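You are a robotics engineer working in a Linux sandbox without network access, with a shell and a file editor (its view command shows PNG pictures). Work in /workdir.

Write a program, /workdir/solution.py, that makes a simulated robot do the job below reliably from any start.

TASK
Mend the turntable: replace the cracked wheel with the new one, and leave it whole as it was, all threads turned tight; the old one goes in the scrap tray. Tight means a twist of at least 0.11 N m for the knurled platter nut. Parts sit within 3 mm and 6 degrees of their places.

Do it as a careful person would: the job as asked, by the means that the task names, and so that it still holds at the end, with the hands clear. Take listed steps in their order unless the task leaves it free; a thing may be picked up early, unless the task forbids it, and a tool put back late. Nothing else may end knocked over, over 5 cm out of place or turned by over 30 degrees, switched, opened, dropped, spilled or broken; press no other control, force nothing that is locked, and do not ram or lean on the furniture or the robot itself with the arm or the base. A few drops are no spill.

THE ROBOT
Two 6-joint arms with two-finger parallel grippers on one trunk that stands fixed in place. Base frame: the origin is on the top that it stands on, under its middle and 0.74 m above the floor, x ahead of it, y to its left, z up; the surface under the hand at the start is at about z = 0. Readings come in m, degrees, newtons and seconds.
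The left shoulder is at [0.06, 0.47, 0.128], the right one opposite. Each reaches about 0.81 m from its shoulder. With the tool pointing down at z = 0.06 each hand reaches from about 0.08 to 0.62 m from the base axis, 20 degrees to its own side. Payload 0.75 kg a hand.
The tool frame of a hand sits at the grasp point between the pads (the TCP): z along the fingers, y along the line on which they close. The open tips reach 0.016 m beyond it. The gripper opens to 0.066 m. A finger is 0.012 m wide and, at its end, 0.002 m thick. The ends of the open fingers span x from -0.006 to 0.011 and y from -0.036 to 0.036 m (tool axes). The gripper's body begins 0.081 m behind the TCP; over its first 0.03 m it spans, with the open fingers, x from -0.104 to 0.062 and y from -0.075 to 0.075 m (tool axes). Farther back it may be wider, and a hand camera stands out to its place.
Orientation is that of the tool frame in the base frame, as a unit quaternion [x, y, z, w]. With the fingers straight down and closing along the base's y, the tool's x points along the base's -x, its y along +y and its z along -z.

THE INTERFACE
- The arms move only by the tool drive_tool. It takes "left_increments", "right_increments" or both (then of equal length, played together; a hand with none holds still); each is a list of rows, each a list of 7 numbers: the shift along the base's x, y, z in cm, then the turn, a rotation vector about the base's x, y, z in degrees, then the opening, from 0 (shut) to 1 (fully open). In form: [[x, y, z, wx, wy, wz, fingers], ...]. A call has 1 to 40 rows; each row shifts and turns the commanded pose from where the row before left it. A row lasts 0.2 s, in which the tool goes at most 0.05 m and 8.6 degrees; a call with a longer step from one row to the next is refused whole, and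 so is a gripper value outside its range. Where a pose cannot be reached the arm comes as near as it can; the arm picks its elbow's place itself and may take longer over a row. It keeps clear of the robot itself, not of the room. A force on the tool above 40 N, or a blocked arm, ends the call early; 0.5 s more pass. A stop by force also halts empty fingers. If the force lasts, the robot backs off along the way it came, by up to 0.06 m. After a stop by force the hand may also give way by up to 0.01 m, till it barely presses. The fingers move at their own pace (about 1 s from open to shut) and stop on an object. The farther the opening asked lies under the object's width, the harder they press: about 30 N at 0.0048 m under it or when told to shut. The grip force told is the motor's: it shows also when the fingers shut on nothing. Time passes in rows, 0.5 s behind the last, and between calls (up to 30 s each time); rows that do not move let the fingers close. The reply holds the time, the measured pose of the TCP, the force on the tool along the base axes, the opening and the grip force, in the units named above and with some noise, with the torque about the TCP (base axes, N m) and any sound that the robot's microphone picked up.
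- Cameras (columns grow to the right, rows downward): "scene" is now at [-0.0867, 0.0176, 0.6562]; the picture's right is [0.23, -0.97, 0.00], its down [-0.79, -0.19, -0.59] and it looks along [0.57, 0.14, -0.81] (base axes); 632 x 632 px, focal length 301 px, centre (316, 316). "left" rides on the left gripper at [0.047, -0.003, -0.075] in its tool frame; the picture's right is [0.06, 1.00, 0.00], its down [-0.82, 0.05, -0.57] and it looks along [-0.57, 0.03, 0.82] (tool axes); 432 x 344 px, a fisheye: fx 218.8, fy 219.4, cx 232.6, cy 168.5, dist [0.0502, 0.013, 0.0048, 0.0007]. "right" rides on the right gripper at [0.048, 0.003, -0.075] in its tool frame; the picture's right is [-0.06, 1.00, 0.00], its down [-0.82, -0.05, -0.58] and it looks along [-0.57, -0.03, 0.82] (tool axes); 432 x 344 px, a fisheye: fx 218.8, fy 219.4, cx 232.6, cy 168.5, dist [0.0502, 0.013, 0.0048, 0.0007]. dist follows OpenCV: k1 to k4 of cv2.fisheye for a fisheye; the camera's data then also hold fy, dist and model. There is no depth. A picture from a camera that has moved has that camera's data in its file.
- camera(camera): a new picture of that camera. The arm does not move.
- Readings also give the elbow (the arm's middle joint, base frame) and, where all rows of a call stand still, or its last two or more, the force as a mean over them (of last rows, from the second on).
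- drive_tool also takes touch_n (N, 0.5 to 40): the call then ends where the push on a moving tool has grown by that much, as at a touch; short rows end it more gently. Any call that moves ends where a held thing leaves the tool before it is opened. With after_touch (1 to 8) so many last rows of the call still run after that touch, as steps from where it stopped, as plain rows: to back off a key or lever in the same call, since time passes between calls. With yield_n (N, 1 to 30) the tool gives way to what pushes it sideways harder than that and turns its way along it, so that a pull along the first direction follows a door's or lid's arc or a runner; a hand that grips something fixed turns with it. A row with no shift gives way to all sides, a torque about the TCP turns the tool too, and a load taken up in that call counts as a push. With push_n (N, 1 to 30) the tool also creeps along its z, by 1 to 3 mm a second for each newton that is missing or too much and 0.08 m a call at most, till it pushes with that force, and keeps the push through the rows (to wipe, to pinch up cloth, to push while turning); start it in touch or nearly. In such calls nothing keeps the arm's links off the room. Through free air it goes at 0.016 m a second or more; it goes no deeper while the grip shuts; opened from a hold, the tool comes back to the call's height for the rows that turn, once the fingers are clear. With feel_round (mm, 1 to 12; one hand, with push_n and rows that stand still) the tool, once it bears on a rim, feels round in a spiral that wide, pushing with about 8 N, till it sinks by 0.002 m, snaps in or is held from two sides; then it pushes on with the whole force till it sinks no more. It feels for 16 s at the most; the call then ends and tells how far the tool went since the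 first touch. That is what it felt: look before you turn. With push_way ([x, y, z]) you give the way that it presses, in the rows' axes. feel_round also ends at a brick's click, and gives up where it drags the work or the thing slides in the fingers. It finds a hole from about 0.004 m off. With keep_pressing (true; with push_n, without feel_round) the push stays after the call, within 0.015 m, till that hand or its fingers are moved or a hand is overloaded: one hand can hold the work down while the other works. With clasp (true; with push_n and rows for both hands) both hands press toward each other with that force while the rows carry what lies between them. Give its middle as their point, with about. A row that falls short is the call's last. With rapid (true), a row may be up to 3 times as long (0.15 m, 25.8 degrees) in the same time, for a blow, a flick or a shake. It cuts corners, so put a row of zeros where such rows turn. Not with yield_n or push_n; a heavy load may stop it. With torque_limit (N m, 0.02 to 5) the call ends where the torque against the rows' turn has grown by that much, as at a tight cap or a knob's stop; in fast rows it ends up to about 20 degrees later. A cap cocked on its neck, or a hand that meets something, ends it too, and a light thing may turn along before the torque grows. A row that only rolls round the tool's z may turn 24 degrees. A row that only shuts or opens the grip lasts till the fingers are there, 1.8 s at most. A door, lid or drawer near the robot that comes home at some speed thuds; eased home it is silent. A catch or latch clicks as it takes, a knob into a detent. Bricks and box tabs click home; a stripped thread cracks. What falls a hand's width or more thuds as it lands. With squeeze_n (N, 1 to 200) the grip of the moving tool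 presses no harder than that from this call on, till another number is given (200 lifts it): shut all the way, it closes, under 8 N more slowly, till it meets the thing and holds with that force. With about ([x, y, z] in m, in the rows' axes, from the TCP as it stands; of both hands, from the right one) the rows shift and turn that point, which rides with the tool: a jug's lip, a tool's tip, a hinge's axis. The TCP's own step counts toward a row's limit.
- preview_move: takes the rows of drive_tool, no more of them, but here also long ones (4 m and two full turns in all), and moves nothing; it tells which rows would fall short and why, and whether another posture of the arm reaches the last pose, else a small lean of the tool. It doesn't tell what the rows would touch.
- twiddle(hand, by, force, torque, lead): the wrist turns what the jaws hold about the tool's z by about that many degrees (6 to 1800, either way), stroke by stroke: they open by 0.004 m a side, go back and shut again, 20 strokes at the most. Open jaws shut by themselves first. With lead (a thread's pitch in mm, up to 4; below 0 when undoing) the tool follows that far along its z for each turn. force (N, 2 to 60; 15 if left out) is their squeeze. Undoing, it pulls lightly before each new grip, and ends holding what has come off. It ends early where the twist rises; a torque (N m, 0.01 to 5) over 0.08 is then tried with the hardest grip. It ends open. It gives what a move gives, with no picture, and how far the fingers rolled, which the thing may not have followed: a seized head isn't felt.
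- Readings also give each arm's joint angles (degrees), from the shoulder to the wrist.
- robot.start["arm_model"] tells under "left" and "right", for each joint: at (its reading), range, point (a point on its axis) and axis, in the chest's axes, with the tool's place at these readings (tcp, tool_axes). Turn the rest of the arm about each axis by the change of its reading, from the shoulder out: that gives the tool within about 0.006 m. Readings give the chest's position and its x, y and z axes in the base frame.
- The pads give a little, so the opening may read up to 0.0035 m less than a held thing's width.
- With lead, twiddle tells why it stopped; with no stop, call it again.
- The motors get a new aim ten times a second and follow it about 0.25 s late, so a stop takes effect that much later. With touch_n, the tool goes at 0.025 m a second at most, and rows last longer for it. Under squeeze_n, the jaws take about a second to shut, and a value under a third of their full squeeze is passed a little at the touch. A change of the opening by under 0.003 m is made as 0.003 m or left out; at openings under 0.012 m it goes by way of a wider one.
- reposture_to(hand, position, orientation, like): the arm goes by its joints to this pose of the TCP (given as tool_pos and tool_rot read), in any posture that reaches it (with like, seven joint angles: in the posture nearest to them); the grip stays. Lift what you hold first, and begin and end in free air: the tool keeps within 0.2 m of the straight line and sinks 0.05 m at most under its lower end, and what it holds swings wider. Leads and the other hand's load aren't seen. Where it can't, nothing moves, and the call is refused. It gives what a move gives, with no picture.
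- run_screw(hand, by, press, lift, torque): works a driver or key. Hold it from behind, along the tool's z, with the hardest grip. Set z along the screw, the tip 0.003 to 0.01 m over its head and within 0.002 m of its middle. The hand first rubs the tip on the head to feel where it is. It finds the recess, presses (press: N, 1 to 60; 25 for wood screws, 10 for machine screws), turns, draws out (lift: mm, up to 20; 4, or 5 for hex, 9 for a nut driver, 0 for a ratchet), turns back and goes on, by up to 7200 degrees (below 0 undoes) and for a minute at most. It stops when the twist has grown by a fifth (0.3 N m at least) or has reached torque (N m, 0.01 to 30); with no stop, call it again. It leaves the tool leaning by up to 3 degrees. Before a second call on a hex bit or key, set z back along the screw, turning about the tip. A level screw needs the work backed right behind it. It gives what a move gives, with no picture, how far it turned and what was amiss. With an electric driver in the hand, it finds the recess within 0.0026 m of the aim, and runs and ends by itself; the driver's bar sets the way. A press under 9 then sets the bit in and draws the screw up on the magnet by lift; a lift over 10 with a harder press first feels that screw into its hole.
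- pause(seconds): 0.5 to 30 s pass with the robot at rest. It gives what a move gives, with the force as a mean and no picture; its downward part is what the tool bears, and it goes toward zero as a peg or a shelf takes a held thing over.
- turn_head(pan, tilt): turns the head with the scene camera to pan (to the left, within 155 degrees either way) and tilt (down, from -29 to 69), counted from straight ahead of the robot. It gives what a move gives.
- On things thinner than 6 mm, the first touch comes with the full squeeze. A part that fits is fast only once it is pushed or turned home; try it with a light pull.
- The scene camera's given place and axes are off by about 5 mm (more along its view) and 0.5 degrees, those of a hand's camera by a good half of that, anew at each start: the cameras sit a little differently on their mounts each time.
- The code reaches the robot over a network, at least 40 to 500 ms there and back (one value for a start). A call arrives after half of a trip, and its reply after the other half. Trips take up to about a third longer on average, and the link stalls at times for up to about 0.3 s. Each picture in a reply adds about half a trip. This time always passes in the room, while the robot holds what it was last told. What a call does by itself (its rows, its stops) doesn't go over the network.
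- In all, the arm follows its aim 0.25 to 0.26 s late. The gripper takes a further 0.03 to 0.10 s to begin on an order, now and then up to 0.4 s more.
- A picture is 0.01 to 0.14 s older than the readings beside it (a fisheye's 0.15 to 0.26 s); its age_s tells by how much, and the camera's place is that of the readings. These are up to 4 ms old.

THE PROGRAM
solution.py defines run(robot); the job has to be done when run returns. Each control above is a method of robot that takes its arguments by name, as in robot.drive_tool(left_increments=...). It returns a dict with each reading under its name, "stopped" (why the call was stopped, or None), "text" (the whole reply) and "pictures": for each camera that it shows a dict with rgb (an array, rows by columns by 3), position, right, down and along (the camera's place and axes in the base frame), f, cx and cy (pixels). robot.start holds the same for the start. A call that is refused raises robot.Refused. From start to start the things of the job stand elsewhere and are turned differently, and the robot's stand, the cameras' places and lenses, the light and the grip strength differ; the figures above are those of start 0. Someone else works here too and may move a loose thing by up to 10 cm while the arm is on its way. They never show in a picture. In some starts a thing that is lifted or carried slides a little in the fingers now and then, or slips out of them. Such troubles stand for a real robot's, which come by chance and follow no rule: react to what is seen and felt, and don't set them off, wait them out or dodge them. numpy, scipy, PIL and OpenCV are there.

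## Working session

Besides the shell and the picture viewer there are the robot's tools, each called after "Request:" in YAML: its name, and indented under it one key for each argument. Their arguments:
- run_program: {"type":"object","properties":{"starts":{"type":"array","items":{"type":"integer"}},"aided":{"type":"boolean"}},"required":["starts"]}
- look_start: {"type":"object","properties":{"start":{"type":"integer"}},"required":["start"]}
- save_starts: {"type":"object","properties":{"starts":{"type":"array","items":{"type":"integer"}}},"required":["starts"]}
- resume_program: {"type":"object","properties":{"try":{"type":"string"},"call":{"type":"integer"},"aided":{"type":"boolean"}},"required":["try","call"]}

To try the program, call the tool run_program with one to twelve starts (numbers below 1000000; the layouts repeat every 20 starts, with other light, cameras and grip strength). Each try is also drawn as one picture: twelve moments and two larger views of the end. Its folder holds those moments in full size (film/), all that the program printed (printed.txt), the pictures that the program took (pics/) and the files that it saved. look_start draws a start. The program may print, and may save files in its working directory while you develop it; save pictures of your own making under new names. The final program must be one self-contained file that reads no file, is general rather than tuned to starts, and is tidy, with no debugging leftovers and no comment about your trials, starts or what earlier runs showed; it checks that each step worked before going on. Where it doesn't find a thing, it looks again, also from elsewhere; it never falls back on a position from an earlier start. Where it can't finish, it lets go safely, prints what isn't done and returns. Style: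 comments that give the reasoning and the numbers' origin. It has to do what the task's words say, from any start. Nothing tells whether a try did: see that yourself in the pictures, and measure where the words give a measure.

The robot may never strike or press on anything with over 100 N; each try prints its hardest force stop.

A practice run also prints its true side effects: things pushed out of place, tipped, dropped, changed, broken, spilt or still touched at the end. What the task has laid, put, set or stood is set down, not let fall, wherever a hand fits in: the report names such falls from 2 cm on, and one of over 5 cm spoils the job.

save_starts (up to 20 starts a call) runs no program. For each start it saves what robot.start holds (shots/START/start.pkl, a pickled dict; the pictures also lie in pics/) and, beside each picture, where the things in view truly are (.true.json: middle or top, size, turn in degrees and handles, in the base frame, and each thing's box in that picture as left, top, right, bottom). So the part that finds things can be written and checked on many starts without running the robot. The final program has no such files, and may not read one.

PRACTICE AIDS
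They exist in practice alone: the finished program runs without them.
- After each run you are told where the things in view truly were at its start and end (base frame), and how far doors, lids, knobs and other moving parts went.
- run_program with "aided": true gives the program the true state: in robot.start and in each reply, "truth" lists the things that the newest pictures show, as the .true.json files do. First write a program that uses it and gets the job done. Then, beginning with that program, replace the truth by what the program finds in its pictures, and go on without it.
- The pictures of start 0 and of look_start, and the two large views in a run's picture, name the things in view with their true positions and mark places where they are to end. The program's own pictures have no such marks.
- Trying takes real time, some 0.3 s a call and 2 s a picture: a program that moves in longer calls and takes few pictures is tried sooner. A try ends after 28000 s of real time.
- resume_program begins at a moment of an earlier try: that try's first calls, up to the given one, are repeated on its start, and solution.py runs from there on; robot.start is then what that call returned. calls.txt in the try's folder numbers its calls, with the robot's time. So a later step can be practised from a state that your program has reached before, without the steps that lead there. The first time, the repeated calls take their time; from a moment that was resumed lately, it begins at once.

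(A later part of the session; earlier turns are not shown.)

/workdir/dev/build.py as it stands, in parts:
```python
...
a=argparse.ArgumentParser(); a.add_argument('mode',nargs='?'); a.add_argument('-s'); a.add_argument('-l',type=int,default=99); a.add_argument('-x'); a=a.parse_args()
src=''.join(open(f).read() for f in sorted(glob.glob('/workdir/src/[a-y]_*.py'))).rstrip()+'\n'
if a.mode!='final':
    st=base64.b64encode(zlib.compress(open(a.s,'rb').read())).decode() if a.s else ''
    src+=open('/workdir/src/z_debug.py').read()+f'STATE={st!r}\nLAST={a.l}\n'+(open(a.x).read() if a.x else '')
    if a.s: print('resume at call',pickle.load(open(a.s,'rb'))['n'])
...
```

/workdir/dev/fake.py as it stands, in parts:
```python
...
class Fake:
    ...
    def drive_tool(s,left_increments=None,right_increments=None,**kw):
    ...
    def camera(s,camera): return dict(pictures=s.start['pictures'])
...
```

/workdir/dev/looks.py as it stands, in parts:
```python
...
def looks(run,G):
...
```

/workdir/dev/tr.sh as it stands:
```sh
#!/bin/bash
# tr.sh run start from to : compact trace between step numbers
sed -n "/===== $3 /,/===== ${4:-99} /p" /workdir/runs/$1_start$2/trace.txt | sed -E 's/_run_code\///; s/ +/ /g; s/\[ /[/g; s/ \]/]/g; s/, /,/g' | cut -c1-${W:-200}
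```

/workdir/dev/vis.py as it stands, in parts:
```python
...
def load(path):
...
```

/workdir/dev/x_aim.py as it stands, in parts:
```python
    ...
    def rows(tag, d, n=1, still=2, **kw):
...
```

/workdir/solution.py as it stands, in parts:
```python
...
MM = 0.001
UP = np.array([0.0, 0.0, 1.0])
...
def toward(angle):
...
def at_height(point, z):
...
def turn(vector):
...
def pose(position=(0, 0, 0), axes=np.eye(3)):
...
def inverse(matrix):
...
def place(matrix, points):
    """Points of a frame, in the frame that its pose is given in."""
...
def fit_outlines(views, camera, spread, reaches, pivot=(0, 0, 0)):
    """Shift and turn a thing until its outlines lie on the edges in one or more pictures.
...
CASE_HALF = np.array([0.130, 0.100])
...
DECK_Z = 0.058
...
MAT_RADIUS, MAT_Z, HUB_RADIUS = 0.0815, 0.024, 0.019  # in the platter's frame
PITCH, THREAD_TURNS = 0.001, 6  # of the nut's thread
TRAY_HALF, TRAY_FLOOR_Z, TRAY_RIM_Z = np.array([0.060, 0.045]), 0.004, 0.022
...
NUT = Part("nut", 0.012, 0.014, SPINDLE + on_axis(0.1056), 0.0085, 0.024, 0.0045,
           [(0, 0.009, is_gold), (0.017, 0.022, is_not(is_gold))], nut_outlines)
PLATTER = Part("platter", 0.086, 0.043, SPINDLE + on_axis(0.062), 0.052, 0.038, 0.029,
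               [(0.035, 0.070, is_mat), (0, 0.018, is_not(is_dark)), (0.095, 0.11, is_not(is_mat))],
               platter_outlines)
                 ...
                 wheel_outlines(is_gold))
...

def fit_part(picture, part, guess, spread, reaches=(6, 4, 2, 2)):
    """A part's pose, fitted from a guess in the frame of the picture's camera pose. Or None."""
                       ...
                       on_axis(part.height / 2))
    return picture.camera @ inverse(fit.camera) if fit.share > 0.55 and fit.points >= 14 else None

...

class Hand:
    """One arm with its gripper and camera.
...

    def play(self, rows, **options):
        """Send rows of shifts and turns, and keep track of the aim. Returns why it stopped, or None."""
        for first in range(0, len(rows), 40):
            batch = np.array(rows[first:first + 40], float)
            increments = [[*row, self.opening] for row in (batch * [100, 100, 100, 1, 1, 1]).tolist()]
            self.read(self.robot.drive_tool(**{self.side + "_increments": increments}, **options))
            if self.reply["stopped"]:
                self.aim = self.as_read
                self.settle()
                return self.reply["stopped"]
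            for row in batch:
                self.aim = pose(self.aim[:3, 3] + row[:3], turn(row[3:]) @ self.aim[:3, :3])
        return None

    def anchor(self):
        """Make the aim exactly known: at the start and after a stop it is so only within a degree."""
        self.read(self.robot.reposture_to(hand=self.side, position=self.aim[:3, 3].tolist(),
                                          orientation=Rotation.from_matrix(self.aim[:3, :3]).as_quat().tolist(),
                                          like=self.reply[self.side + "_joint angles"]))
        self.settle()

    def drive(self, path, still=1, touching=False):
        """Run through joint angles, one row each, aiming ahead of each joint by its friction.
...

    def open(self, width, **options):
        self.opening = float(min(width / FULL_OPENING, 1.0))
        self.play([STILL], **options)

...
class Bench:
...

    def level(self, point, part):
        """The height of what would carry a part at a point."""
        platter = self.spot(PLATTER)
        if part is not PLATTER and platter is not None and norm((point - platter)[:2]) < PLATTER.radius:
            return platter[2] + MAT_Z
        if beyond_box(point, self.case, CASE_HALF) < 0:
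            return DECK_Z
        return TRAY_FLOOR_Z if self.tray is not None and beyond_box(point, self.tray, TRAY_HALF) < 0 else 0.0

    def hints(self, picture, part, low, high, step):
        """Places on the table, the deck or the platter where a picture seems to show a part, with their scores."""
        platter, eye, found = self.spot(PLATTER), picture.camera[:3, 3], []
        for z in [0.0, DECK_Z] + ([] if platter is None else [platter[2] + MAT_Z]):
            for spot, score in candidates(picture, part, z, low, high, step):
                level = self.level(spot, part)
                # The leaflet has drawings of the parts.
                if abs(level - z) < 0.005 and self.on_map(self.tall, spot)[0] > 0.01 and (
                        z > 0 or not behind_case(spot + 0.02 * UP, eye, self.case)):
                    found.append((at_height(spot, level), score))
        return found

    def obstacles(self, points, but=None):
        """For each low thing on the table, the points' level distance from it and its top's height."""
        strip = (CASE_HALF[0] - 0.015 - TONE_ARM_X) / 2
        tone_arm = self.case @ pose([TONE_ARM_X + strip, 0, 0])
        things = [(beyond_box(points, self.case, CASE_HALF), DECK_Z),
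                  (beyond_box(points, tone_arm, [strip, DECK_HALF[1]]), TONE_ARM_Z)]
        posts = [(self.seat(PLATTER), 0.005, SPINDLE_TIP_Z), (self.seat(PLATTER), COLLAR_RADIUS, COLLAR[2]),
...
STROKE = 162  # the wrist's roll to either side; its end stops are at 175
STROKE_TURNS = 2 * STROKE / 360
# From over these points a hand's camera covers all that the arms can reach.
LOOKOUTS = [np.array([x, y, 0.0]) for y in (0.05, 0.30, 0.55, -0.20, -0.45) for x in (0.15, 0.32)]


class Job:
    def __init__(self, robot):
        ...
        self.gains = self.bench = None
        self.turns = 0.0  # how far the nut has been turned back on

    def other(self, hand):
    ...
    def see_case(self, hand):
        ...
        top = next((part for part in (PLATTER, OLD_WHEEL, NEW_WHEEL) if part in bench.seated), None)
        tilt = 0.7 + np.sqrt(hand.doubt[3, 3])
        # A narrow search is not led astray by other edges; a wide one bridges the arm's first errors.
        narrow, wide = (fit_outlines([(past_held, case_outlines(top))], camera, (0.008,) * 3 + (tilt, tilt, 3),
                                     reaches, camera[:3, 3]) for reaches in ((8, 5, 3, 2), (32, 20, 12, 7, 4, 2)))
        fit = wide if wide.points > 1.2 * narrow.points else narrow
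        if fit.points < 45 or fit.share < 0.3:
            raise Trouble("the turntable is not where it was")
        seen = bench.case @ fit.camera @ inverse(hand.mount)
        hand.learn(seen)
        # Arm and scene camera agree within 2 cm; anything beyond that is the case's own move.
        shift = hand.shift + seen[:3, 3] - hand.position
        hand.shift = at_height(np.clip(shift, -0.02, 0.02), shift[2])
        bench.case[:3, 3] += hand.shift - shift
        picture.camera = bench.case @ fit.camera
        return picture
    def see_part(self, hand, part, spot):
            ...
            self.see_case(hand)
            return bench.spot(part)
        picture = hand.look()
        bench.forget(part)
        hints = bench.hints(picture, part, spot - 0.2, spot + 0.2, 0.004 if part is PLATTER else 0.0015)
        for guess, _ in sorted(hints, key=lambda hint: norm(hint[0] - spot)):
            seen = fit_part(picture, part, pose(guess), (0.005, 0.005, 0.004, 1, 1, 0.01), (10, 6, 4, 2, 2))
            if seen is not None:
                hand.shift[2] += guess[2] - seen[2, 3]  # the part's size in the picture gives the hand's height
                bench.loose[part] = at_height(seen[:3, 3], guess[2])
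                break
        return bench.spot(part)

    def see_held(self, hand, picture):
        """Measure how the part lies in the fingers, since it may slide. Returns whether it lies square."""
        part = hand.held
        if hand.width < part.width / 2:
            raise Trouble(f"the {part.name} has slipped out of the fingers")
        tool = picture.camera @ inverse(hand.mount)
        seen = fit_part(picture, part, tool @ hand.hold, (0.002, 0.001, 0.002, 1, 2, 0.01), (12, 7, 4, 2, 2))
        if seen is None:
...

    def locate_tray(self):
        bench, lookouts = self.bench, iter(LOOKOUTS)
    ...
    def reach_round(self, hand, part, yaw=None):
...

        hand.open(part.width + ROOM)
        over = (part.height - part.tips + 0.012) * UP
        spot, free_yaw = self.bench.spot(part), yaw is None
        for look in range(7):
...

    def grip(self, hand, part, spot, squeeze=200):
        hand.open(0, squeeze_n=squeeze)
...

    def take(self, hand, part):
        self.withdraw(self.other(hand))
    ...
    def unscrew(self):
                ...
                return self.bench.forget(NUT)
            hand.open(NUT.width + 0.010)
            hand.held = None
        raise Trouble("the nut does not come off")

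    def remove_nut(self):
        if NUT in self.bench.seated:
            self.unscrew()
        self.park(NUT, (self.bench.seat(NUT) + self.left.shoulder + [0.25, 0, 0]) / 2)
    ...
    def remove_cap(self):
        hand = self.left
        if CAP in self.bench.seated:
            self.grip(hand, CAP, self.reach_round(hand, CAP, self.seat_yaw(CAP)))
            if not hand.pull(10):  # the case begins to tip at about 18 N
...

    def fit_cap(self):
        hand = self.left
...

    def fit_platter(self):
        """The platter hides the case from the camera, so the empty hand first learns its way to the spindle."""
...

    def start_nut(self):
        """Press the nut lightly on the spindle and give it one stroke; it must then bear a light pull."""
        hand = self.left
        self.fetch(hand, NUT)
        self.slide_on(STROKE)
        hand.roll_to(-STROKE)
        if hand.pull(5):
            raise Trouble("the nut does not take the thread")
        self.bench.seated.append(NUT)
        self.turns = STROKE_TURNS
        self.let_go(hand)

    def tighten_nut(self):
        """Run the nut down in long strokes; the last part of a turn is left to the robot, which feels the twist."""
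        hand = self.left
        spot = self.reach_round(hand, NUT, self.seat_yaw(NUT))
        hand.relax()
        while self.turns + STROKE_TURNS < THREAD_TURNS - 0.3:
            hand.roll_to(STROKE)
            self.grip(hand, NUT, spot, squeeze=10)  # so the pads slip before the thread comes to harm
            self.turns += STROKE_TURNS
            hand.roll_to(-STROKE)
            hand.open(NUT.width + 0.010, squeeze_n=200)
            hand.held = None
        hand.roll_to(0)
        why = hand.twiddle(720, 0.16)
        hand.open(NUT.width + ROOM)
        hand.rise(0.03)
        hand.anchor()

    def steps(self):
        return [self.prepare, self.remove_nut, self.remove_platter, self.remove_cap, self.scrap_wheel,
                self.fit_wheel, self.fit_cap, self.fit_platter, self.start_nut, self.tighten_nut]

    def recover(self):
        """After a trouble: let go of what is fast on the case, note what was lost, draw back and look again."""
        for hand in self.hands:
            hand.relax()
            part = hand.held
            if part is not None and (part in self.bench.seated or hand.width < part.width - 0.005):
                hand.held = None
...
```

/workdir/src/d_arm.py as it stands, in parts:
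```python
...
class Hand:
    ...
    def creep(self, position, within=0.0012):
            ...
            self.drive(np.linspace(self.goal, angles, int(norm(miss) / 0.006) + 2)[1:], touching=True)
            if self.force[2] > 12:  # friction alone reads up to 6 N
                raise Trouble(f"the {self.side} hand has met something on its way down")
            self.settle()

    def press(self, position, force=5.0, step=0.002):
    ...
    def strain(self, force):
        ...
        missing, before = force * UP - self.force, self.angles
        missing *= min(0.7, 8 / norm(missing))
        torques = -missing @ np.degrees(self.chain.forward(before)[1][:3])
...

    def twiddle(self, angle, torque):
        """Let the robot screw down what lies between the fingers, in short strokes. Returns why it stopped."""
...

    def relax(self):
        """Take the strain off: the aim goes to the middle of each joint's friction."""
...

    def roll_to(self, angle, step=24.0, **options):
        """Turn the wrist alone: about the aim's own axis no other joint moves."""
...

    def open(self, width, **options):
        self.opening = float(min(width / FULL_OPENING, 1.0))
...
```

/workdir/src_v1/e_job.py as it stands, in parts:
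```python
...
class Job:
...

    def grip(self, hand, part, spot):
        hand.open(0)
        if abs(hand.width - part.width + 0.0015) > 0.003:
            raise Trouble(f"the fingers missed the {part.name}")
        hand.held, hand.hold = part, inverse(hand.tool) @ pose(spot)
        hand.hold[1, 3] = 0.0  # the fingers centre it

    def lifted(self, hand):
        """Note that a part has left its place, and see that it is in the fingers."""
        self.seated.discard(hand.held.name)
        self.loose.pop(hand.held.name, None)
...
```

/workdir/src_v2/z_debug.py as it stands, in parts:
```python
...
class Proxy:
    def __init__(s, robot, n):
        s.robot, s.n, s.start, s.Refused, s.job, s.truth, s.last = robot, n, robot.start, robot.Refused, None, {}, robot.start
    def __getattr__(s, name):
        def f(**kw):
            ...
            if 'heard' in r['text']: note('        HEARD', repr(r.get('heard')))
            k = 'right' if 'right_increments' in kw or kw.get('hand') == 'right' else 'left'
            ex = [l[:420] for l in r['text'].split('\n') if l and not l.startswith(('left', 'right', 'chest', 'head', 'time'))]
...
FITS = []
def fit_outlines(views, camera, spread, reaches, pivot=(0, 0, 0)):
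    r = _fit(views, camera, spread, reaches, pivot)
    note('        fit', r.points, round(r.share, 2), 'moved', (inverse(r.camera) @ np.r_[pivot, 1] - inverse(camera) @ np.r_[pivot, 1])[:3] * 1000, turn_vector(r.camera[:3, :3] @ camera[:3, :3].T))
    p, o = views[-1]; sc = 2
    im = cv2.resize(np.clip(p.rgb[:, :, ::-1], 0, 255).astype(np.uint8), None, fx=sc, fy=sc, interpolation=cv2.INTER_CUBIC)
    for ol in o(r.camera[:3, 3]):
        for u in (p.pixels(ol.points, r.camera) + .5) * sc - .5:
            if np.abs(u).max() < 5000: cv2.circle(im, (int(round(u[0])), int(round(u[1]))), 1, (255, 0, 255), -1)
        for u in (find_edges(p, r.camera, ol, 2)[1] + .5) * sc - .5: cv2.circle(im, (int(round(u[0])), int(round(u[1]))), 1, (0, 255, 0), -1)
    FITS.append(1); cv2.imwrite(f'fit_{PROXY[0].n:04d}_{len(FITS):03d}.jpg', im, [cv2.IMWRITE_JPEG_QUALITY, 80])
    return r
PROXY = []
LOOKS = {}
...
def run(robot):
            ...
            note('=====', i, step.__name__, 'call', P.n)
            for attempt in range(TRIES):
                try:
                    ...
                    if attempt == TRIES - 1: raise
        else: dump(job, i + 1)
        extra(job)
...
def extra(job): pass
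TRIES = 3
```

```bash
cd /workdir && rm -rf src_v3 && cp -r src src_v3 && python3 - <<'EOF'
import re
def sub(path, old, new):
    s=open(path).read()
    assert s.count(old)==1,(path,old,s.count(old))
    open(path,'w').write(s.replace(old,new))
A='src/d_arm.py'
sub(A,'''            if self.force[2] > 12:  # friction alone reads up to 6 N
                raise Trouble(f"the {self.side} hand has met something on its way down")
            self.settle()
''','''            # Friction alone reads up to 6 N. Fingertips that touch down 3 mm early are low enough.
            if self.force[2] > 7 and self.position[2] < position[2] + 0.003:
                return self.relax()
            if self.force[2] > 12:
                raise Trouble(f"the {self.side} hand has met something on its way down")
            self.settle()
''')
sub(A,"missing *= min(0.7, 8 / norm(missing))","missing *= min(0.6, 8 / norm(missing))")
s=open(A).read()
i=s.index('    def twiddle('); j=s.index('    def relax(')
s=s[:i]+s[j:]
i=s.index('    def roll_to('); j=s.index('    def open(')
s=s[:i]+'''    def roll_by(self, angle):
        """Turn the wrist alone, 24 degrees a row at most: about the aim's own axis no other joint moves."""
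        count = int(abs(angle) / 24) + 1
        self.play([np.r_[0, 0, 0, -self.aim[:3, 2] * angle / count]] * count)
        self.goal = np.r_[self.goal[:5], self.angles[5]]
        self.yaw = heading(-self.tool[:3, 0])

    def roll_to(self, angle):
        self.roll_by(angle - self.roll)

'''+s[j:]
open(A,'w').write(s)
EOF
grep -n "Stopped\|self.play(\|\.play(" src/[a-y]*.py
```

```text
src/d_arm.py:67:class Stopped(Trouble):
src/d_arm.py:237:        stopped = self.play(rows + [STILL] * still)
src/d_arm.py:239:            raise Stopped(stopped)
src/d_arm.py:330:        stopped = self.play([difference(aim, self.aim) / 2] * 2 + [STILL] * 2)
src/d_arm.py:332:            raise Stopped(stopped)
src/d_arm.py:359:        self.play([STILL] * 2, push_n=force, feel_round=width / MM)
src/d_arm.py:366:        self.play([difference(aim, self.aim) / 3] * 3)
src/d_arm.py:372:        self.play([np.r_[0, 0, 0, -self.aim[:3, 2] * angle / count]] * count)
src/d_arm.py:381:        self.play([STILL], **options)
```

```bash
cd /workdir && cat > dev/sub.py <<'EOF'
def sub(path, old, new):
    s=open(path).read()
    assert s.count(old)==1,(path,old,s.count(old))
    open(path,'w').write(s.replace(old,new))
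def between(path, a, b, new):
    s=open(path).read(); i=s.index(a); j=s.index(b,i+1) if b else len(s)
    open(path,'w').write(s[:i]+new+s[j:])
A,B,C,D,E,F=['/workdir/src/'+n+'.py' for n in ('a_head','b_vision','c_things','d_arm','e_bench','f_job')]
EOF
python3 - <<'EOF'
exec(open('/workdir/dev/sub.py').read())
between(D,'class Stopped(Trouble):','class Hand:','')
between(D,'    def play(self','    def anchor(','''    def play(self, rows, **options):
        """Send rows of shifts and turns, and keep track of the aim."""
        for first in range(0, len(rows), 40):
            batch = np.array(rows[first:first + 40], float)
            increments = [[*row, self.opening] for row in (batch * [100, 100, 100, 1, 1, 1]).tolist()]
            self.read(self.robot.drive_tool(**{self.side + "_increments": increments}, **options))
            for row in batch:
                self.aim = pose(self.aim[:3, 3] + row[:3], turn(row[3:]) @ self.aim[:3, :3])
            feeling = "feel_round" in options
            if self.reply["stopped"] or feeling:  # the robot has taken the measured pose as its aim
                self.aim = self.as_read
                self.settle()
            if self.held and self.width < self.held.width / 2:
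                part, self.held = self.held, None
                raise Trouble(f"the {part.name} has slipped out of the fingers")
            if self.reply["stopped"] and not feeling:
                raise Trouble(self.reply["stopped"])

''')
sub(D,'''        stopped = self.play(rows + [STILL] * still)
        if stopped:
            raise Stopped(stopped)
''','''        self.play(rows + [STILL])
''')
sub(D,'def drive(self, path, still=1, touching=False)','def drive(self, path, touching=False)')
sub(D,'''        stopped = self.play([difference(aim, self.aim) / 2] * 2 + [STILL] * 2)
        if stopped:
            raise Stopped(stopped)
''','''        self.play([difference(aim, self.aim) / 2] * 2 + [STILL] * 2)
''')
sub(D,'''        self.play([STILL] * 2, push_n=force, feel_round=width / MM)
        self.aim = self.as_read
        self.settle()
''','''        self.play([STILL] * 2, push_n=force, feel_round=width / MM)
''')
sub(C,'''    return picture.camera @ inverse(fit.camera) if fit.share > 0.55 and fit.points >= 14 else None''',
'''    # The near half of an outline may be lost in the hand's shadow.
    return picture.camera @ inverse(fit.camera) if fit.share > 0.42 and fit.points >= 11 else None''')
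sub(C,'def fit_part(picture, part, guess, spread, reaches=(6, 4, 2, 2)):','def fit_part(picture, part, guess, spread, reaches):')
between(E,'    def level(self','    def obstacles(','''    def level(self, point, part):
        """The height of what would carry a part at a point."""
        platter = self.spot(PLATTER)
        if norm((point - self.seat(part))[:2]) < 0.008:
            return part.seat[2]
        if part is not PLATTER and platter is not None and norm((point - platter)[:2]) < PLATTER.radius:
            return platter[2] + MAT_Z
        if beyond_box(point, self.case, CASE_HALF) < 0:
            return DECK_Z
        return TRAY_FLOOR_Z if self.tray is not None and beyond_box(point, self.tray, TRAY_HALF) < 0 else 0.0

    def hints(self, picture, part, low, high, step):
        """Places where a picture seems to show a part standing on something, with their scores."""
        platter, eye, found = self.spot(PLATTER), picture.camera[:3, 3], []
        # Nut, cap and new wheel are much alike in colour, and the leaflet has drawings of them all.
        others = [self.spot(other) for other in (NUT, CAP, NEW_WHEEL)
                  if other is not part and part is not PLATTER and self.spot(other) is not None]
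        for z in [0.0, DECK_Z, part.seat[2]] + ([] if platter is None else [platter[2] + MAT_Z]):
            for spot, score in candidates(picture, part, z, low, high, step):
                spot = at_height(spot, self.level(spot, part))
                if (abs(spot[2] - z) < 0.005 and self.on_map(self.tall, spot)[0] > 0.01
                        and all(norm(spot - other) > 0.007 + part.radius for other in others)
                        and (z > 0 or not behind_case(spot + 0.02 * UP, eye, self.case))):
                    found.append((spot, score))
        return found

''')
sub(F,'''        self.turns = 0.0  # how far the nut has been turned back on
''','')
sub(F,'''STROKE_TURNS = 2 * STROKE / 360
''','''STROKE_TURNS = 2 * STROKE / 360
TIGHT = 0.11 + 0.045  # N m: the twist that the task asks for, and the wrist's own friction
ATTEMPTS = 4  # at each step
''')
between(F,'        tilt = 0.7 + np.sqrt','        if fit.points < 45','''        tilt = 0.7 + np.sqrt(hand.doubt[3, 3])
        wrist = place(camera @ inverse(hand.mount), [0, 0, -hand.WRIST])

        def fit_from(swing, reaches):
            guess = pose(wrist - turn(swing) @ wrist, turn(swing)) @ camera
            return fit_outlines([(past_held, case_outlines(top))], guess, (0.008,) * 3 + (tilt, tilt, 3),
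                                reaches, guess[:3, 3])

        # A narrow search is not led astray by other edges; wide ones bridge the wrist's first errors.
        narrow = fit_from([0, 0, 0], (8, 5, 3, 2))
        wide = max((fit_from([x * tilt, y * tilt, 0], (24, 14, 8, 4, 2)) for x in (0, -1, 1) for y in (0, -1, 1)),
                   key=lambda fit: fit.points)
        fit = wide if wide.points > 1.2 * narrow.points else narrow
''')
between(F,'        picture = hand.look()\n        bench.forget(part)','        return bench.spot(part)\n\n    def see_held','''        picture = hand.look()
        step, reach = (0.004, 24) if part is PLATTER else (0.0015, 10)
        guesses = [guess for guess, _ in bench.hints(picture, part, spot - 0.2, spot + 0.2, step)]
        guesses.sort(key=lambda guess: norm(guess - spot))
        if part in bench.loose:
            guesses.append(bench.loose.pop(part))
        for guess in guesses:
            seen = fit_part(picture, part, pose(guess), (0.005, 0.005, 0.004, 1, 1, 0.01), (reach, 10, 6, 4, 2, 2))
            if seen is None:
                continue
            if guess[2] == part.seat[2]:
                bench.seated.append(part)
            else:
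                hand.shift[2] += guess[2] - seen[2, 3]  # the part's size in the picture gives the hand's height
                bench.loose[part] = at_height(seen[:3, 3], guess[2])
            break
''')
sub(F,'''        part = hand.held
        if hand.width < part.width / 2:
            raise Trouble(f"the {part.name} has slipped out of the fingers")
        tool = picture.camera @ inverse(hand.mount)
        seen = fit_part(picture, part, tool @ hand.hold,''','''        tool = picture.camera @ inverse(hand.mount)
        seen = fit_part(picture, hand.held, tool @ hand.hold,''')
sub(F,'''    def locate_tray(self):''','''    def is_seated(self, part):
        """Whether a part is on its pin. One that has slipped out of the fingers may be back there."""
        if all(hand.held is not part for hand in self.hands):
            self.locate(part)
        return part in self.bench.seated

    def locate_tray(self):''')
between(F,'    def grip(self','    def take(','''    def grip(self, hand, part, spot):
        hand.open(0)
        if hand.width < 0.004:
            self.bench.forget(part)
        if abs(hand.width - part.width + 0.0015) > 0.003:  # the pads give by 0 to 3.5 mm
            raise Trouble(f"the fingers missed the {part.name}")
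        hand.held, hand.hold = part, inverse(hand.tool) @ pose(spot)
        hand.hold[1, 3] = 0.0  # the fingers centre it

''')
sub(D,'''    def open(self, width, **options):
        self.opening = float(min(width / FULL_OPENING, 1.0))
        self.play([STILL], **options)''','''    def open(self, width):
        """Open to a width, which lets go of what is held; 0 shuts with the full squeeze."""
        self.opening, self.held = float(min(width / FULL_OPENING, 1.0)), None
        self.play([STILL])''')
sub(F,'''        hand.open(part.width + ROOM)
        hand.held = None
        hand.rise(part''','''        hand.open(part.width + ROOM)
        hand.rise(part''')
sub(F,'''            hand.open(NUT.width + 0.010)
            hand.held = None
        raise Trouble("the nut does not come off")''','''            hand.open(NUT.width + 0.010)
        raise Trouble("the nut does not come off")''')
sub(F,'''        if NUT in self.bench.seated:
            self.unscrew()''','''        if self.is_seated(NUT):
            self.unscrew()''')
sub(F,'''        if CAP in self.bench.seated:
            self.grip(hand, CAP''','''        if self.is_seated(CAP):
            self.grip(hand, CAP''')
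between(F,'    def fit_cap(self):','    def fit_platter(','''    def push_home(self):
        """Push down harder and harder, to just under the robot's limit of 40 N. Returns whether the cap snapped in."""
        hand = self.left
        for _ in range(10):
            if "snap" in hand.sounds or hand.force[2] > 34:
                break
            hand.strain(37)
        return "snap" in hand.sounds

    def fit_cap(self):
        hand = self.left
        if not self.is_seated(CAP):
            self.fetch(hand, CAP)
            hand.sounds = ""
            self.slide_on()
            if self.proud() > 0.0025:  # on its pin it sinks to within 2 mm before it needs a push
                hand.feel(0.002, 12)
            if not self.push_home() and hand.pull(10):
                raise Trouble("the cap does not go on its pin")
            self.bench.seated.append(CAP)
            self.let_go(hand)
        if "snap" not in hand.sounds:
            self.press_cap()

    def press_cap(self):
        """A cap that sticks part way may have slid in the pads; the shut fingertips press it home."""
        hand, yaw = self.left, self.seat_yaw(CAP)

        def aim(above):
            return self.bench.seat(CAP) + (CAP.height + TIPS + above) * UP + 0.002 * toward(yaw)

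        for _ in range(2):
            self.travel(hand, aim(0.015), yaw)
            self.see_case(hand)
        hand.open(0)
        hand.creep(aim(0.005))
        hand.press(aim(-0.004))
        snapped = self.push_home()
        hand.relax()
        hand.rise(0.02)
        if not snapped:
            raise Trouble("the cap does not snap on")

''')
between(F,'    def start_nut(self):',None,'''    def start_nut(self):
        """Press the nut lightly on the spindle and give it one stroke; it must then bear a light pull."""
        hand = self.left
        if self.is_seated(NUT):
            self.unscrew()
        self.fetch(hand, NUT)
        self.slide_on(STROKE)
        hand.roll_to(-STROKE)
        if hand.pull(5):
            raise Trouble("the nut does not take the thread")
        self.bench.seated.append(NUT)
        self.let_go(hand)

    def wind(self):
        """One clockwise stroke in steps. Returns the highest twist, as the mean of three readings.

        The twist builds up over the nut's last 30 degrees; from there on the steps are small, for the
        thread's sake. Near 0.2 N m the pads begin to slip over the knurling.
        """
        hand, twists = self.left, []
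        while hand.roll > 10 - STROKE:
            hand.roll_by(-15 if len(twists) >= 3 and max(twists[-3:]) < 0.09 else -2.5)
            twists.append(hand.torque[2])
            if sum(twists[-3:]) / 3 > 0.2 or sum(twist > 0.12 for twist in twists) > 14:
                break
        return np.convolve(twists, [1 / 3] * 3).max()

    def tighten_nut(self):
        hand = self.left
        spot = self.reach_round(hand, NUT, self.seat_yaw(NUT))
        hand.relax()
        for _ in range(THREAD_TURNS + 3):
            hand.roll_to(STROKE)
            self.grip(hand, NUT, spot)
            twist = self.wind()
            if twist > TIGHT:
                print(f"The nut is tight; the wrist read {twist:.2f} N m.")
                return self.let_go(hand)
            hand.open(NUT.width + 0.010)
        raise Trouble("the nut does not get tight")

    def stand_clear(self):
        if find_case(self.overview(), self.bench.case) is None:
            raise Trouble("the turntable is not in sight")

    def steps(self):
        return [self.prepare, self.remove_nut, self.remove_platter, self.remove_cap, self.scrap_wheel, self.fit_wheel,
                self.fit_cap, self.fit_platter, self.start_nut, self.tighten_nut, self.stand_clear]

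    # ---- when something goes wrong

    def recover(self):
        """Let go of what is fast on the case, draw back and look again."""
        for hand in (self.left, self.right):
            hand.relax()
            part = hand.held
            if part is not None and part not in self.bench.seated:
                off = place(hand.tool, hand.hold[:3, 3]) - self.bench.seat(part)
                if norm(off[:2]) < 0.008 and off[2] < part.depth and not hand.pull(10):
                    self.bench.seated.append(part)
            if part is None or part in self.bench.seated:
                hand.open(hand.width + ROOM)
        for hand in (self.right, self.left):
            self.withdraw(hand)
            hand.anchor()
        if self.bench is not None:
            case = find_case(self.overview(), self.bench.case)
            self.bench.case = self.bench.case if case is None else case

    def put_away(self):
        """Set down whatever is still held, and draw back."""
        for hand in self.hands:
            if hand.held:
                self.set_down(hand, self.bench.free_spot(hand.held, [hand], hand.position))
            self.withdraw(hand)

    def attempt(self, step, troubled=False):
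        """Try a step a few times, with a fresh look after each trouble. Returns whether it worked."""
        for _ in range(ATTEMPTS):
            try:
                if troubled:
                    self.recover()
                step()
                return True
            except (Trouble, self.robot.Refused) as trouble:
                print(f"Trouble in {step.__name__}: {trouble}")
                troubled = True
        return False


def run(robot):
    job = Job(robot)
    steps = job.steps()
    while steps and job.attempt(steps[0]):
        steps.pop(0)
    if steps:
        job.attempt(job.put_away, troubled=True)
        print("Not done:", ", ".join(step.__name__.replace("_", " ") for step in steps))
    else:
        print("The turntable is mended, and the cracked wheel lies in the tray.")
''')
EOF
python3 dev/build.py final && python3 -m pyflakes solution.py 2>&1 | head; cat dev/fake.py | head -60
```

```text
python3.13: No module named pyflakes
# kinematic stand-in for the robot: catches plain bugs before a real try
exec(open('/workdir/dev/load.py').read())
class Fake:
    class Refused(Exception): pass
    def __init__(s,i):
        s.start=pickle.load(open(f'/workdir/shots/{i}/start.pkl','rb')); s.r=dict(s.start); s.t=0
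        s.ch={h:Chain(s.start['arm_model'][h],np.array(s.start['chest position'])) for h in('left','right')}
    def drive_tool(s,left_increments=None,right_increments=None,**kw):
        h='left' if left_increments else 'right'; rows=left_increments or right_increments
        T=pose(s.r[h+'_tool_pos'],Rotation.from_quat(s.r[h+'_tool_rot']).as_matrix()); q=np.array(s.r[h+'_joint angles'])[Chain.JOINTS]
        for r in rows:
            assert norm(np.array(r[:3]))<=5 and norm(np.array(r[3:6]))<=24.01
            T=pose(T[:3,3]+np.array(r[:3])/100,turn(r[3:6])@T[:3,:3]); q=s.ch[h].solve(T,q); s.t+=.2
        s.t+=.8; s.r=dict(s.r); s.r.update({h+'_tool_pos':T[:3,3],h+'_tool_rot':Rotation.from_matrix(T[:3,:3]).as_quat(),h+'_joint angles':np.insert(q,2,0),h+'_grip_width':r[6]*.066,'time':s.t,'stopped':None})
        return s.r
    def camera(s,camera): return dict(pictures=s.start['pictures'])
    def turn_head(s,**k): return s.r
    def reposture_to(s,**k): return s.r
if __name__=='__main__':
    import time
    ims=[]
    for i in range(20):
        R=Fake(i); j=Job(R); Hand.calibrate=lambda s:None
        t0=time.time(); j.prepare(); b=j.bench; L=j.left
        j.travel(L,b.spot(NUT)+0.075*UP,j.seat_yaw(NUT))
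        sp={}
        def park(p,near,hands=None):
            b.forget(p); s=b.free_spot(p,hands or [L],near); b.loose[p]=s; sp[p]=s
        park(NUT,(b.seat(NUT)+L.shoulder+[.25,0,0])/2); park(PLATTER,L.shoulder+[.28,0,0]); park(CAP,place(b.case,[-.085,.05,0]))
        park(OLD_WHEEL,np.array([.26,0,0]),j.hands)
        print(i,*[(p.name,(s*1000).round().tolist(),round(L.reach(s),2)) for p,s in sp.items()],round(j.right.reach(sp[OLD_WHEEL]),2),'new',b.loose.get(NEW_WHEEL),b.tray is not None,round(time.time()-t0,1))
        p=j.overview(); im=np.clip(p.from_above(grid(WORK_LOW,WORK_HIGH,0,MAP_STEP))[0][:,:,::-1],0,255).astype(np.uint8).copy(); im[b.tall==0,0]=255
        im=cv2.resize(im,None,fx=2,fy=2)
        px=lambda s:tuple(int(v) for v in ((s[:2]-WORK_LOW)/MAP_STEP*2)[::-1])
        for p,s in sp.items(): cv2.circle(im,px(s),int(p.radius/MAP_STEP*2),(0,255,0),1)
        cv2.polylines(im,[np.array([px(place(b.case,[x*.13,y*.1,0])) for x,y in((1,1),(1,-1),(-1,-1),(-1,1))])],True,(0,255,255))
        ims.append(np.ascontiguousarray(im[::-1,::-1]))
    mont(ims,'pics/m.png',4,.85)
```

```bash
cd /workdir && python3 - <<'EOF'
exec(open('/workdir/dev/sub.py').read())
Z='/workdir/src/z_debug.py'
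between(Z,'            for attempt in range(TRIES):','        else: dump(job, i + 1)','''            def logged():
                try: step()
                except (Trouble, robot.Refused) as e:
                    note('TROUBLE', e, [x.name for x in traceback.extract_tb(e.__traceback__) if x.name != 'w'][1:]); raise
            logged.__name__ = step.__name__
            if not job.attempt(logged):
                P.camera(camera='left'); job.attempt(job.put_away, troubled=True); raise Trouble('gave up')
''')
sub(Z,'TRIES = 3\n','''_rec = Job.recover
def _recover(j):
    note('   -- recover')
    try: _rec(j)
    except Trouble as e: note('TROUBLE in recover', e); raise
Job.recover = _recover
_w = Job.wind
def _wind(j):
    P = j.robot; P.quiet = []
    try: r = _w(j)
    finally: note('        wind', ' '.join(P.quiet)); P.quiet = None
    note('        twist', round(r, 3), j.left.position * 1000); return r
Job.wind = _wind
''')
sub(Z,"s.robot, s.n, s.start,","s.quiet = None; s.robot, s.n, s.start,")
sub(Z,"            k = 'right' if","            if s.quiet is not None and not r['stopped']:\n                s.quiet.append(f\"{r['left_joint angles'][6]:.0f}:{r['left_torque'][2] * 100:.0f}\"); return r\n            k = 'right' if")
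sub(Z,'''def fit_outlines(views, camera, spread, reaches, pivot=(0, 0, 0)):
    r = _fit(views, camera, spread, reaches, pivot)
''','''def fit_outlines(views, camera, spread, reaches, pivot=(0, 0, 0)):
    r = _fit(views, camera, spread, reaches, pivot)
    if reaches == (24, 14, 8, 4, 2):
        WIDE.append((r, views, camera, pivot))
        if len(WIDE) < 9: return r
        b = max(WIDE, key=lambda w: w[0].points); WIDE.clear()
        if b[0].points > 1.2 * NARROW[0]: show(*b)
        return r
    NARROW[0] = r.points; show(r, views, camera, pivot); return r
WIDE, NARROW = [], [0]
def show(r, views, camera, pivot):
''')
sub(Z,"""[cv2.IMWRITE_JPEG_QUALITY, 80])
    return r
""","""[cv2.IMWRITE_JPEG_QUALITY, 80])
""")
EOF
cat > dev/t_see.py <<'EOF'
exec(open('/workdir/dev/load.py').read())
import os,re
from looks import looks
PARTS={p.name:p for p in (NUT,PLATTER,CAP,OLD_WHEEL,NEW_WHEEL)}
def bench_of(run,i):
    d=pickle.load(open(f'/workdir/runs/{run}/state_{i}.pkl','rb'))
    b=Bench.__new__(Bench); b.__dict__.update(d['bench']); b.seated=[PARTS[p] for p in b.seated]; b.loose={PARTS[p]:v for p,v in b.loose.items()}; b.bare=b.bare/1000; b.tall=b.tall/1000; return b
class H:
    def __init__(s,d): s.d=d; s.shift=np.zeros(3)
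    def look(s): return s.d['pic']
for run,i,n,part in (('015_start6',7,279,PLATTER),('015_start11',8,339,NUT),('015_start11',8,358,NUT),('015_start4',8,315,NUT),('015_start14',6,355,CAP),('015_start14',6,330,CAP)):
    L=looks(run,globals()); j=Job.__new__(Job); j.bench=bench_of(run,i); h=H(L[n]); s=j.bench.spot(part)
    if part is CAP: j.bench.forget(CAP)
    print(run,n,part.name,s*1000,j.see_part(h,part,s),h.shift*1000)
EOF
python3 dev/t_see.py && python3 dev/build.py -s runs/015_start14/state_6.pkl -l 7
```

```text
015_start6 279 platter [345.32 468.62   0.  ] [0.35 0.47 0.  ] [ 0.    0.   -1.66]
015_start11 339 nut [349.85 294.47   0.  ] [0.35 0.29 0.  ] [0.   0.   1.01]
015_start11 358 nut [349.85 294.47   0.  ] [0.35 0.29 0.  ] [ 0.   0.  -0.3]
015_start4 315 nut [299.94 459.43   0.  ] [0.3  0.46 0.  ] [ 0.    0.   -0.45]
015_start14 355 cap [290.69 213.35  58.  ] None [0. 0. 0.]
015_start14 330 cap [290.69 213.35  58.  ] None [0. 0. 0.]
resume at call 282
```

Request:
resume_program:
  try: "runs/015_start14"
  call: 282
  aided: true

```text
start 14: the program ran to its end; ended at 525 s after 30 calls; force stops 0; side effects: none; picture: runs/016_start14/film.png
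truly, at the start (base frame, m): turntable case middle [0.219, 0.142, 0.057], turned -103.0 degrees; new wheel middle [0.287, -0.155, 0.004], turned -105.0 degrees; platter middle [0.224, 0.167, 0.084], turned -103.0 degrees; knurled platter nut middle [0.224, 0.167, 0.113], turned -103.0 degrees; scrap tray top [0.417, -0.111, 0.004], turned -70.0 degrees; scrap tray middle [0.417, -0.111, 0.011], turned -70.0 degrees; service leaflet middle [0.644, 0.123, 0.133], turned -88.0 degrees
truly, at the end (base frame, m): turntable case middle [0.218, 0.142, 0.057], turned -103.0 degrees; new wheel middle [0.187, 0.213, 0.065], turned 9.0 degrees; platter middle [0.349, 0.465, 0.022], turned -44.0 degrees; wheel cap middle [0.187, 0.213, 0.074], turned -15.0 degrees; knurled platter nut middle [0.272, 0.342, 0.007], turned 131.0 degrees; cracked wheel middle [0.415, -0.11, 0.008], turned 109.0 degrees; scrap tray top [0.417, -0.11, 0.004], turned -70.0 degrees; scrap tray middle [0.417, -0.11, 0.011], turned -70.0 degrees
END 312
```

```bash
cd /workdir && ls runs | tail -3 && W=220 dev/tr.sh 016 14 6 | tail -22
```

```text
015_start8
015_start9
016_start14
 299 510.9 L fit_cap/slide_on/creep n=2 p=[174.9 209.1 97.8] F=[0.0,-0.4,4.0] Tz=0.01 w=13.0 q6=-127.3 
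 creep miss [0.42 -0.01 0.43]
 300 cam left fit_cap/slide_on/see_case
 TRUTH wheel cap (0.186,0.213,0.084) -14.0 3
 fit 125 0.77 moved [0.23 -0.13 -0.39] [0.18 -0.24 0.08]
 case [220.34 145.32] -102.8 tool in case [-63.65 -49.88 96.93] tilt [-0.1 0.03] offs [0. 0.09 0.07 -2.41 1.07 -1.13] shift [6.04 2.37 0.05]
 301 512.3 L fit_cap/slide_on/creep n=2 p=[174.9 208.9 95.4] F=[-0.8,0.0,2.3] Tz=0.02 w=13.0 q6=-127.3 
 302 513.3 L fit_cap/slide_on/creep n=2 p=[176. 209.1 93.6] F=[-0.6,1.1,2.6] Tz=0.02 w=13.0 q6=-127.3 
 303 514.3 L fit_cap/slide_on/creep n=2 p=[175. 208.6 93.2] F=[0.7,0.2,2.5] Tz=0.01 w=13.0 q6=-127.3 
 304 515.2 L fit_cap/slide_on/creep n=2 p=[175. 208.6 93.3] F=[0.8,-0.9,0.9] Tz=0.04 w=13.0 q6=-127.3 
 305 516.2 L fit_cap/slide_on/creep n=2 p=[175.9 209. 93.2] F=[0.9,-2.2,2.1] Tz=0.0 w=13.0 q6=-127.2 
 creep miss [-0.54 0.08 1.28]
 306 517.2 L fit_cap/slide_on/press n=2 p=[175.8 208.8 92.3] F=[0.7,-0.9,2.8] Tz=0.03 w=13.0 q6=-127.2 
 307 518.4 L fit_cap/slide_on/press n=2 p=[175.3 209.1 91.8] F=[-0.4,1.2,11.5] Tz=0.0 w=13.0 q6=-127.2 
 press True at [186.26 218.35 91.04] goal [186.27 218.13 88.54]
 proud 4.3
 HEARD 'snap'
 308 520.3 L logged/fit_cap/feel n=2 p=[175.3 210.1 87.4] F=[-0.5,2.7,-1.7] Tz=-0.03 w=13.0 q6=-127.6 {'push_n': 12,'feel_round': 2.0} stopped in row 2 (left hand): it sank and bears again,or is held from two sides; the 
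 309 521.5 L fit_cap/let_go/relax n=3 p=[175.3 210. 87.5] F=[0.0,0.0,0.1] Tz=-0.03 w=13.0 q6=-127.5 
 310 522.5 L fit_cap/let_go/open n=1 p=[175.4 210.1 87.5] F=[1.6,-2.5,-2.1] Tz=0.01 w=30.1 q6=-127.0 
 311 524.3 L let_go/rise/go n=6 p=[175.6 209. 113.9] F=[-0.2,-1.2,-4.9] Tz=0.0 w=30.1 q6=-126.6 
 312 525.1 L fit_cap/let_go/anchor n=0 p=[175.3 209.2 113.9] F=[1.7,-2.5,-1.0] Tz=-0.05 w=30.1 q6=-126.8 
```

```bash
cd /workdir && cat > dev/x_presscap.py <<'EOF'
_ph = Job.push_home; CNT = [0]
def _push(j):
    CNT[0] += 1
    return False if CNT[0] == 1 else _ph(j)
Job.push_home = _push
Hand.pull = lambda h, f: False
def _feel(h, w, f):
    # step sideways till it drops on the pin, without a firm push
    p = h.position.copy()
    for d in ([0, 1], [1, 0], [0, -1], [-1, 0]):
        h.go((p + 0.004 * UP, h.yaw, 0), speed=0.03)
        h.arrive((p + np.r_[d, 2] * MM, h.yaw, 0)); h.press(p + np.r_[d, -8] * MM, force=3, step=0.0015)
        if PROXY[0].job.proud() < 0.0028: return
Hand.feel = _feel
EOF
python3 dev/build.py -s runs/015_start14/state_6.pkl -l 7 -x dev/x_presscap.py
```

```text
resume at call 282
```

Request:
resume_program:
  try: "runs/015_start14"
  call: 282
  aided: true

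```text
start 14: the program ran to its end; ended at 541 s after 44 calls; force stops 0; side effects: none; picture: runs/017_start14/film.png
truly, at the start (base frame, m): turntable case middle [0.219, 0.142, 0.057], turned -103.0 degrees; new wheel middle [0.287, -0.155, 0.004], turned -105.0 degrees; platter middle [0.224, 0.167, 0.084], turned -103.0 degrees; knurled platter nut middle [0.224, 0.167, 0.113], turned -103.0 degrees; scrap tray top [0.417, -0.111, 0.004], turned -70.0 degrees; scrap tray middle [0.417, -0.111, 0.011], turned -70.0 degrees; service leaflet middle [0.644, 0.123, 0.133], turned -88.0 degrees
truly, at the end (base frame, m): turntable case middle [0.218, 0.142, 0.057], turned -103.0 degrees; new wheel middle [0.187, 0.213, 0.065], turned 9.0 degrees; platter middle [0.349, 0.465, 0.022], turned -44.0 degrees; wheel cap middle [0.187, 0.213, 0.074], turned -16.0 degrees; knurled platter nut middle [0.272, 0.342, 0.007], turned 131.0 degrees; cracked wheel middle [0.415, -0.11, 0.008], turned 109.0 degrees; scrap tray top [0.417, -0.11, 0.004], turned -70.0 degrees; scrap tray middle [0.417, -0.11, 0.011], turned -70.0 degrees
END 326
```

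```bash
cd /workdir && W=200 dev/tr.sh 017 14 6 | tail -36
```

```text
 303 514.6 L fit_cap/slide_on/press n=2 p=[175.7 208.8 93.] F=[0.4,1.4,8.1] Tz=0.02 w=13.0 q6=-126.8 
 304 515.5 L fit_cap/slide_on/press n=2 p=[175.8 209.4 90.2] F=[0.2,0.2,3.6] Tz=0.01 w=13.0 q6=-126.8 
 305 516.5 L fit_cap/slide_on/press n=2 p=[175.7 209.4 89.7] F=[0.6,0.4,11.5] Tz=0.0 w=13.0 q6=-126.8 
 press True at [186.32 218.61 89.01] goal [186.27 218.2 87.12]
 proud 1.5
 306 517.7 L fit_cap/let_go/relax n=3 p=[175.9 209.4 90.] F=[1.0,-2.0,1.8] Tz=-0.05 w=13.0 q6=-126.6 
 307 518.7 L fit_cap/let_go/open n=1 p=[175.5 209.2 90.] F=[0.0,-2.2,-1.5] Tz=0.01 w=30.1 q6=-126.7 
 308 520.5 L let_go/rise/go n=6 p=[174. 210.2 113.] F=[-0.2,-0.2,-5.0] Tz=-0.03 w=30.1 q6=-126.6 
 309 521.3 L fit_cap/let_go/anchor n=0 p=[174.5 209.4 114.2] F=[-0.1,0.3,-3.9] Tz=-0.01 w=30.1 q6=-126.6 
 310 523.5 L press_cap/travel/arrive n=7 p=[178. 209.4 113.5] F=[-0.6,-0.8,3.9] Tz=0.0 w=30.1 q6=-127.5 
 311 524.4 L travel/arrive/creep n=2 p=[176.3 207.7 111.3] F=[-1.0,-0.5,3.1] Tz=0.0 w=30.1 q6=-127.5 
 312 525.4 L travel/arrive/creep n=2 p=[175.2 209.5 108.5] F=[0.6,-1.7,2.8] Tz=0.01 w=30.1 q6=-127.5 
 creep miss [0.57 -0.48 2.25]
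 313 cam left fit_cap/press_cap/see_case
 TRUTH wheel cap (0.187,0.213,0.075) -16.0 0
 fit 187 0.85 moved [0.33 0.29 0.08] [0.11 -0.07 -0.12]
 case [220.34 145.32] -102.8 tool in case [-64.38 -49.36 107.57] tilt [-0.28 -0.04] offs [0. 0.09 0.07 -2.4 1. -1.16] shift [6.2 2.73 -0.01]
 314 527.9 L press_cap/travel/arrive n=7 p=[176.4 208.5 116.6] F=[0.1,-0.7,3.6] Tz=-0.02 w=30.1 q6=-127.2 
 315 528.8 L travel/arrive/creep n=2 p=[175.1 208.7 110.3] F=[0.2,0.4,2.4] Tz=0.02 w=30.1 q6=-127.1 
 creep miss [0.18 0.08 0.65]
 316 cam left fit_cap/press_cap/see_case
 fit 188 0.84 moved [0.41 0.15 0.11] [0.14 -0.13 0.13]
 case [220.34 145.32] -102.8 tool in case [-63.73 -48.9 109.27] tilt [-0.11 0.03] offs [0. 0.08 0.07 -2.41 0.93 -1.11] shift [6.45 3.01 -0.11]
 317 530.5 L fit_cap/press_cap/open n=1 p=[175.2 208.5 110.2] F=[1.4,-2.1,3.1] Tz=0.02 w=0.0 q6=-127.1 
 318 531.6 L fit_cap/press_cap/creep n=3 p=[175.1 209.2 101.2] F=[0.6,-0.9,2.8] Tz=-0.03 w=0.0 q6=-127.2 
 creep miss [-0.07 -0.45 -0.17]
 319 532.6 L fit_cap/press_cap/press n=2 p=[175.4 209.1 99.4] F=[-0.3,-1.2,4.1] Tz=-0.03 w=0.0 q6=-127.2 
 320 533.6 L fit_cap/press_cap/press n=2 p=[175.6 208.5 97.7] F=[0.5,-1.3,3.6] Tz=-0.01 w=0.0 q6=-127.2 
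 321 534.6 L fit_cap/press_cap/press n=2 p=[175.7 208.2 97.5] F=[0.2,0.9,7.3] Tz=-0.03 w=0.0 q6=-127.2 
 322 535.6 L fit_cap/press_cap/press n=2 p=[175.7 208. 97.3] F=[0.2,2.3,15.2] Tz=0.0 w=0.0 q6=-127.1 
 press True at [187.21 217.56 96.25] goal [186.62 218.32 92.18]
 323 537.0 L _push/push_home/strain n=4 p=[175.2 208.1 96.3] F=[-1.3,0.3,21.2] Tz=-0.03 w=0.0 q6=-126.7 
 HEARD 'snap'
 324 538.4 L _push/push_home/strain n=4 p=[174.8 208.1 95.6] F=[-1.6,0.5,33.1] Tz=-0.11 w=0.0 q6=-126.7 ['heard: snap']
 325 539.5 L fit_cap/press_cap/relax n=3 p=[175. 208.2 96.] F=[0.1,1.1,-0.2] Tz=-0.01 w=0.0 q6=-126.7 
 326 541.3 L press_cap/rise/go n=6 p=[173.6 208.1 116.2] F=[0.2,-0.7,-4.8] Tz=-0.04 w=0.0 q6=-126.4 
```

```bash
cd /workdir
python3 dev/build.py
```

```text
(no output)
```

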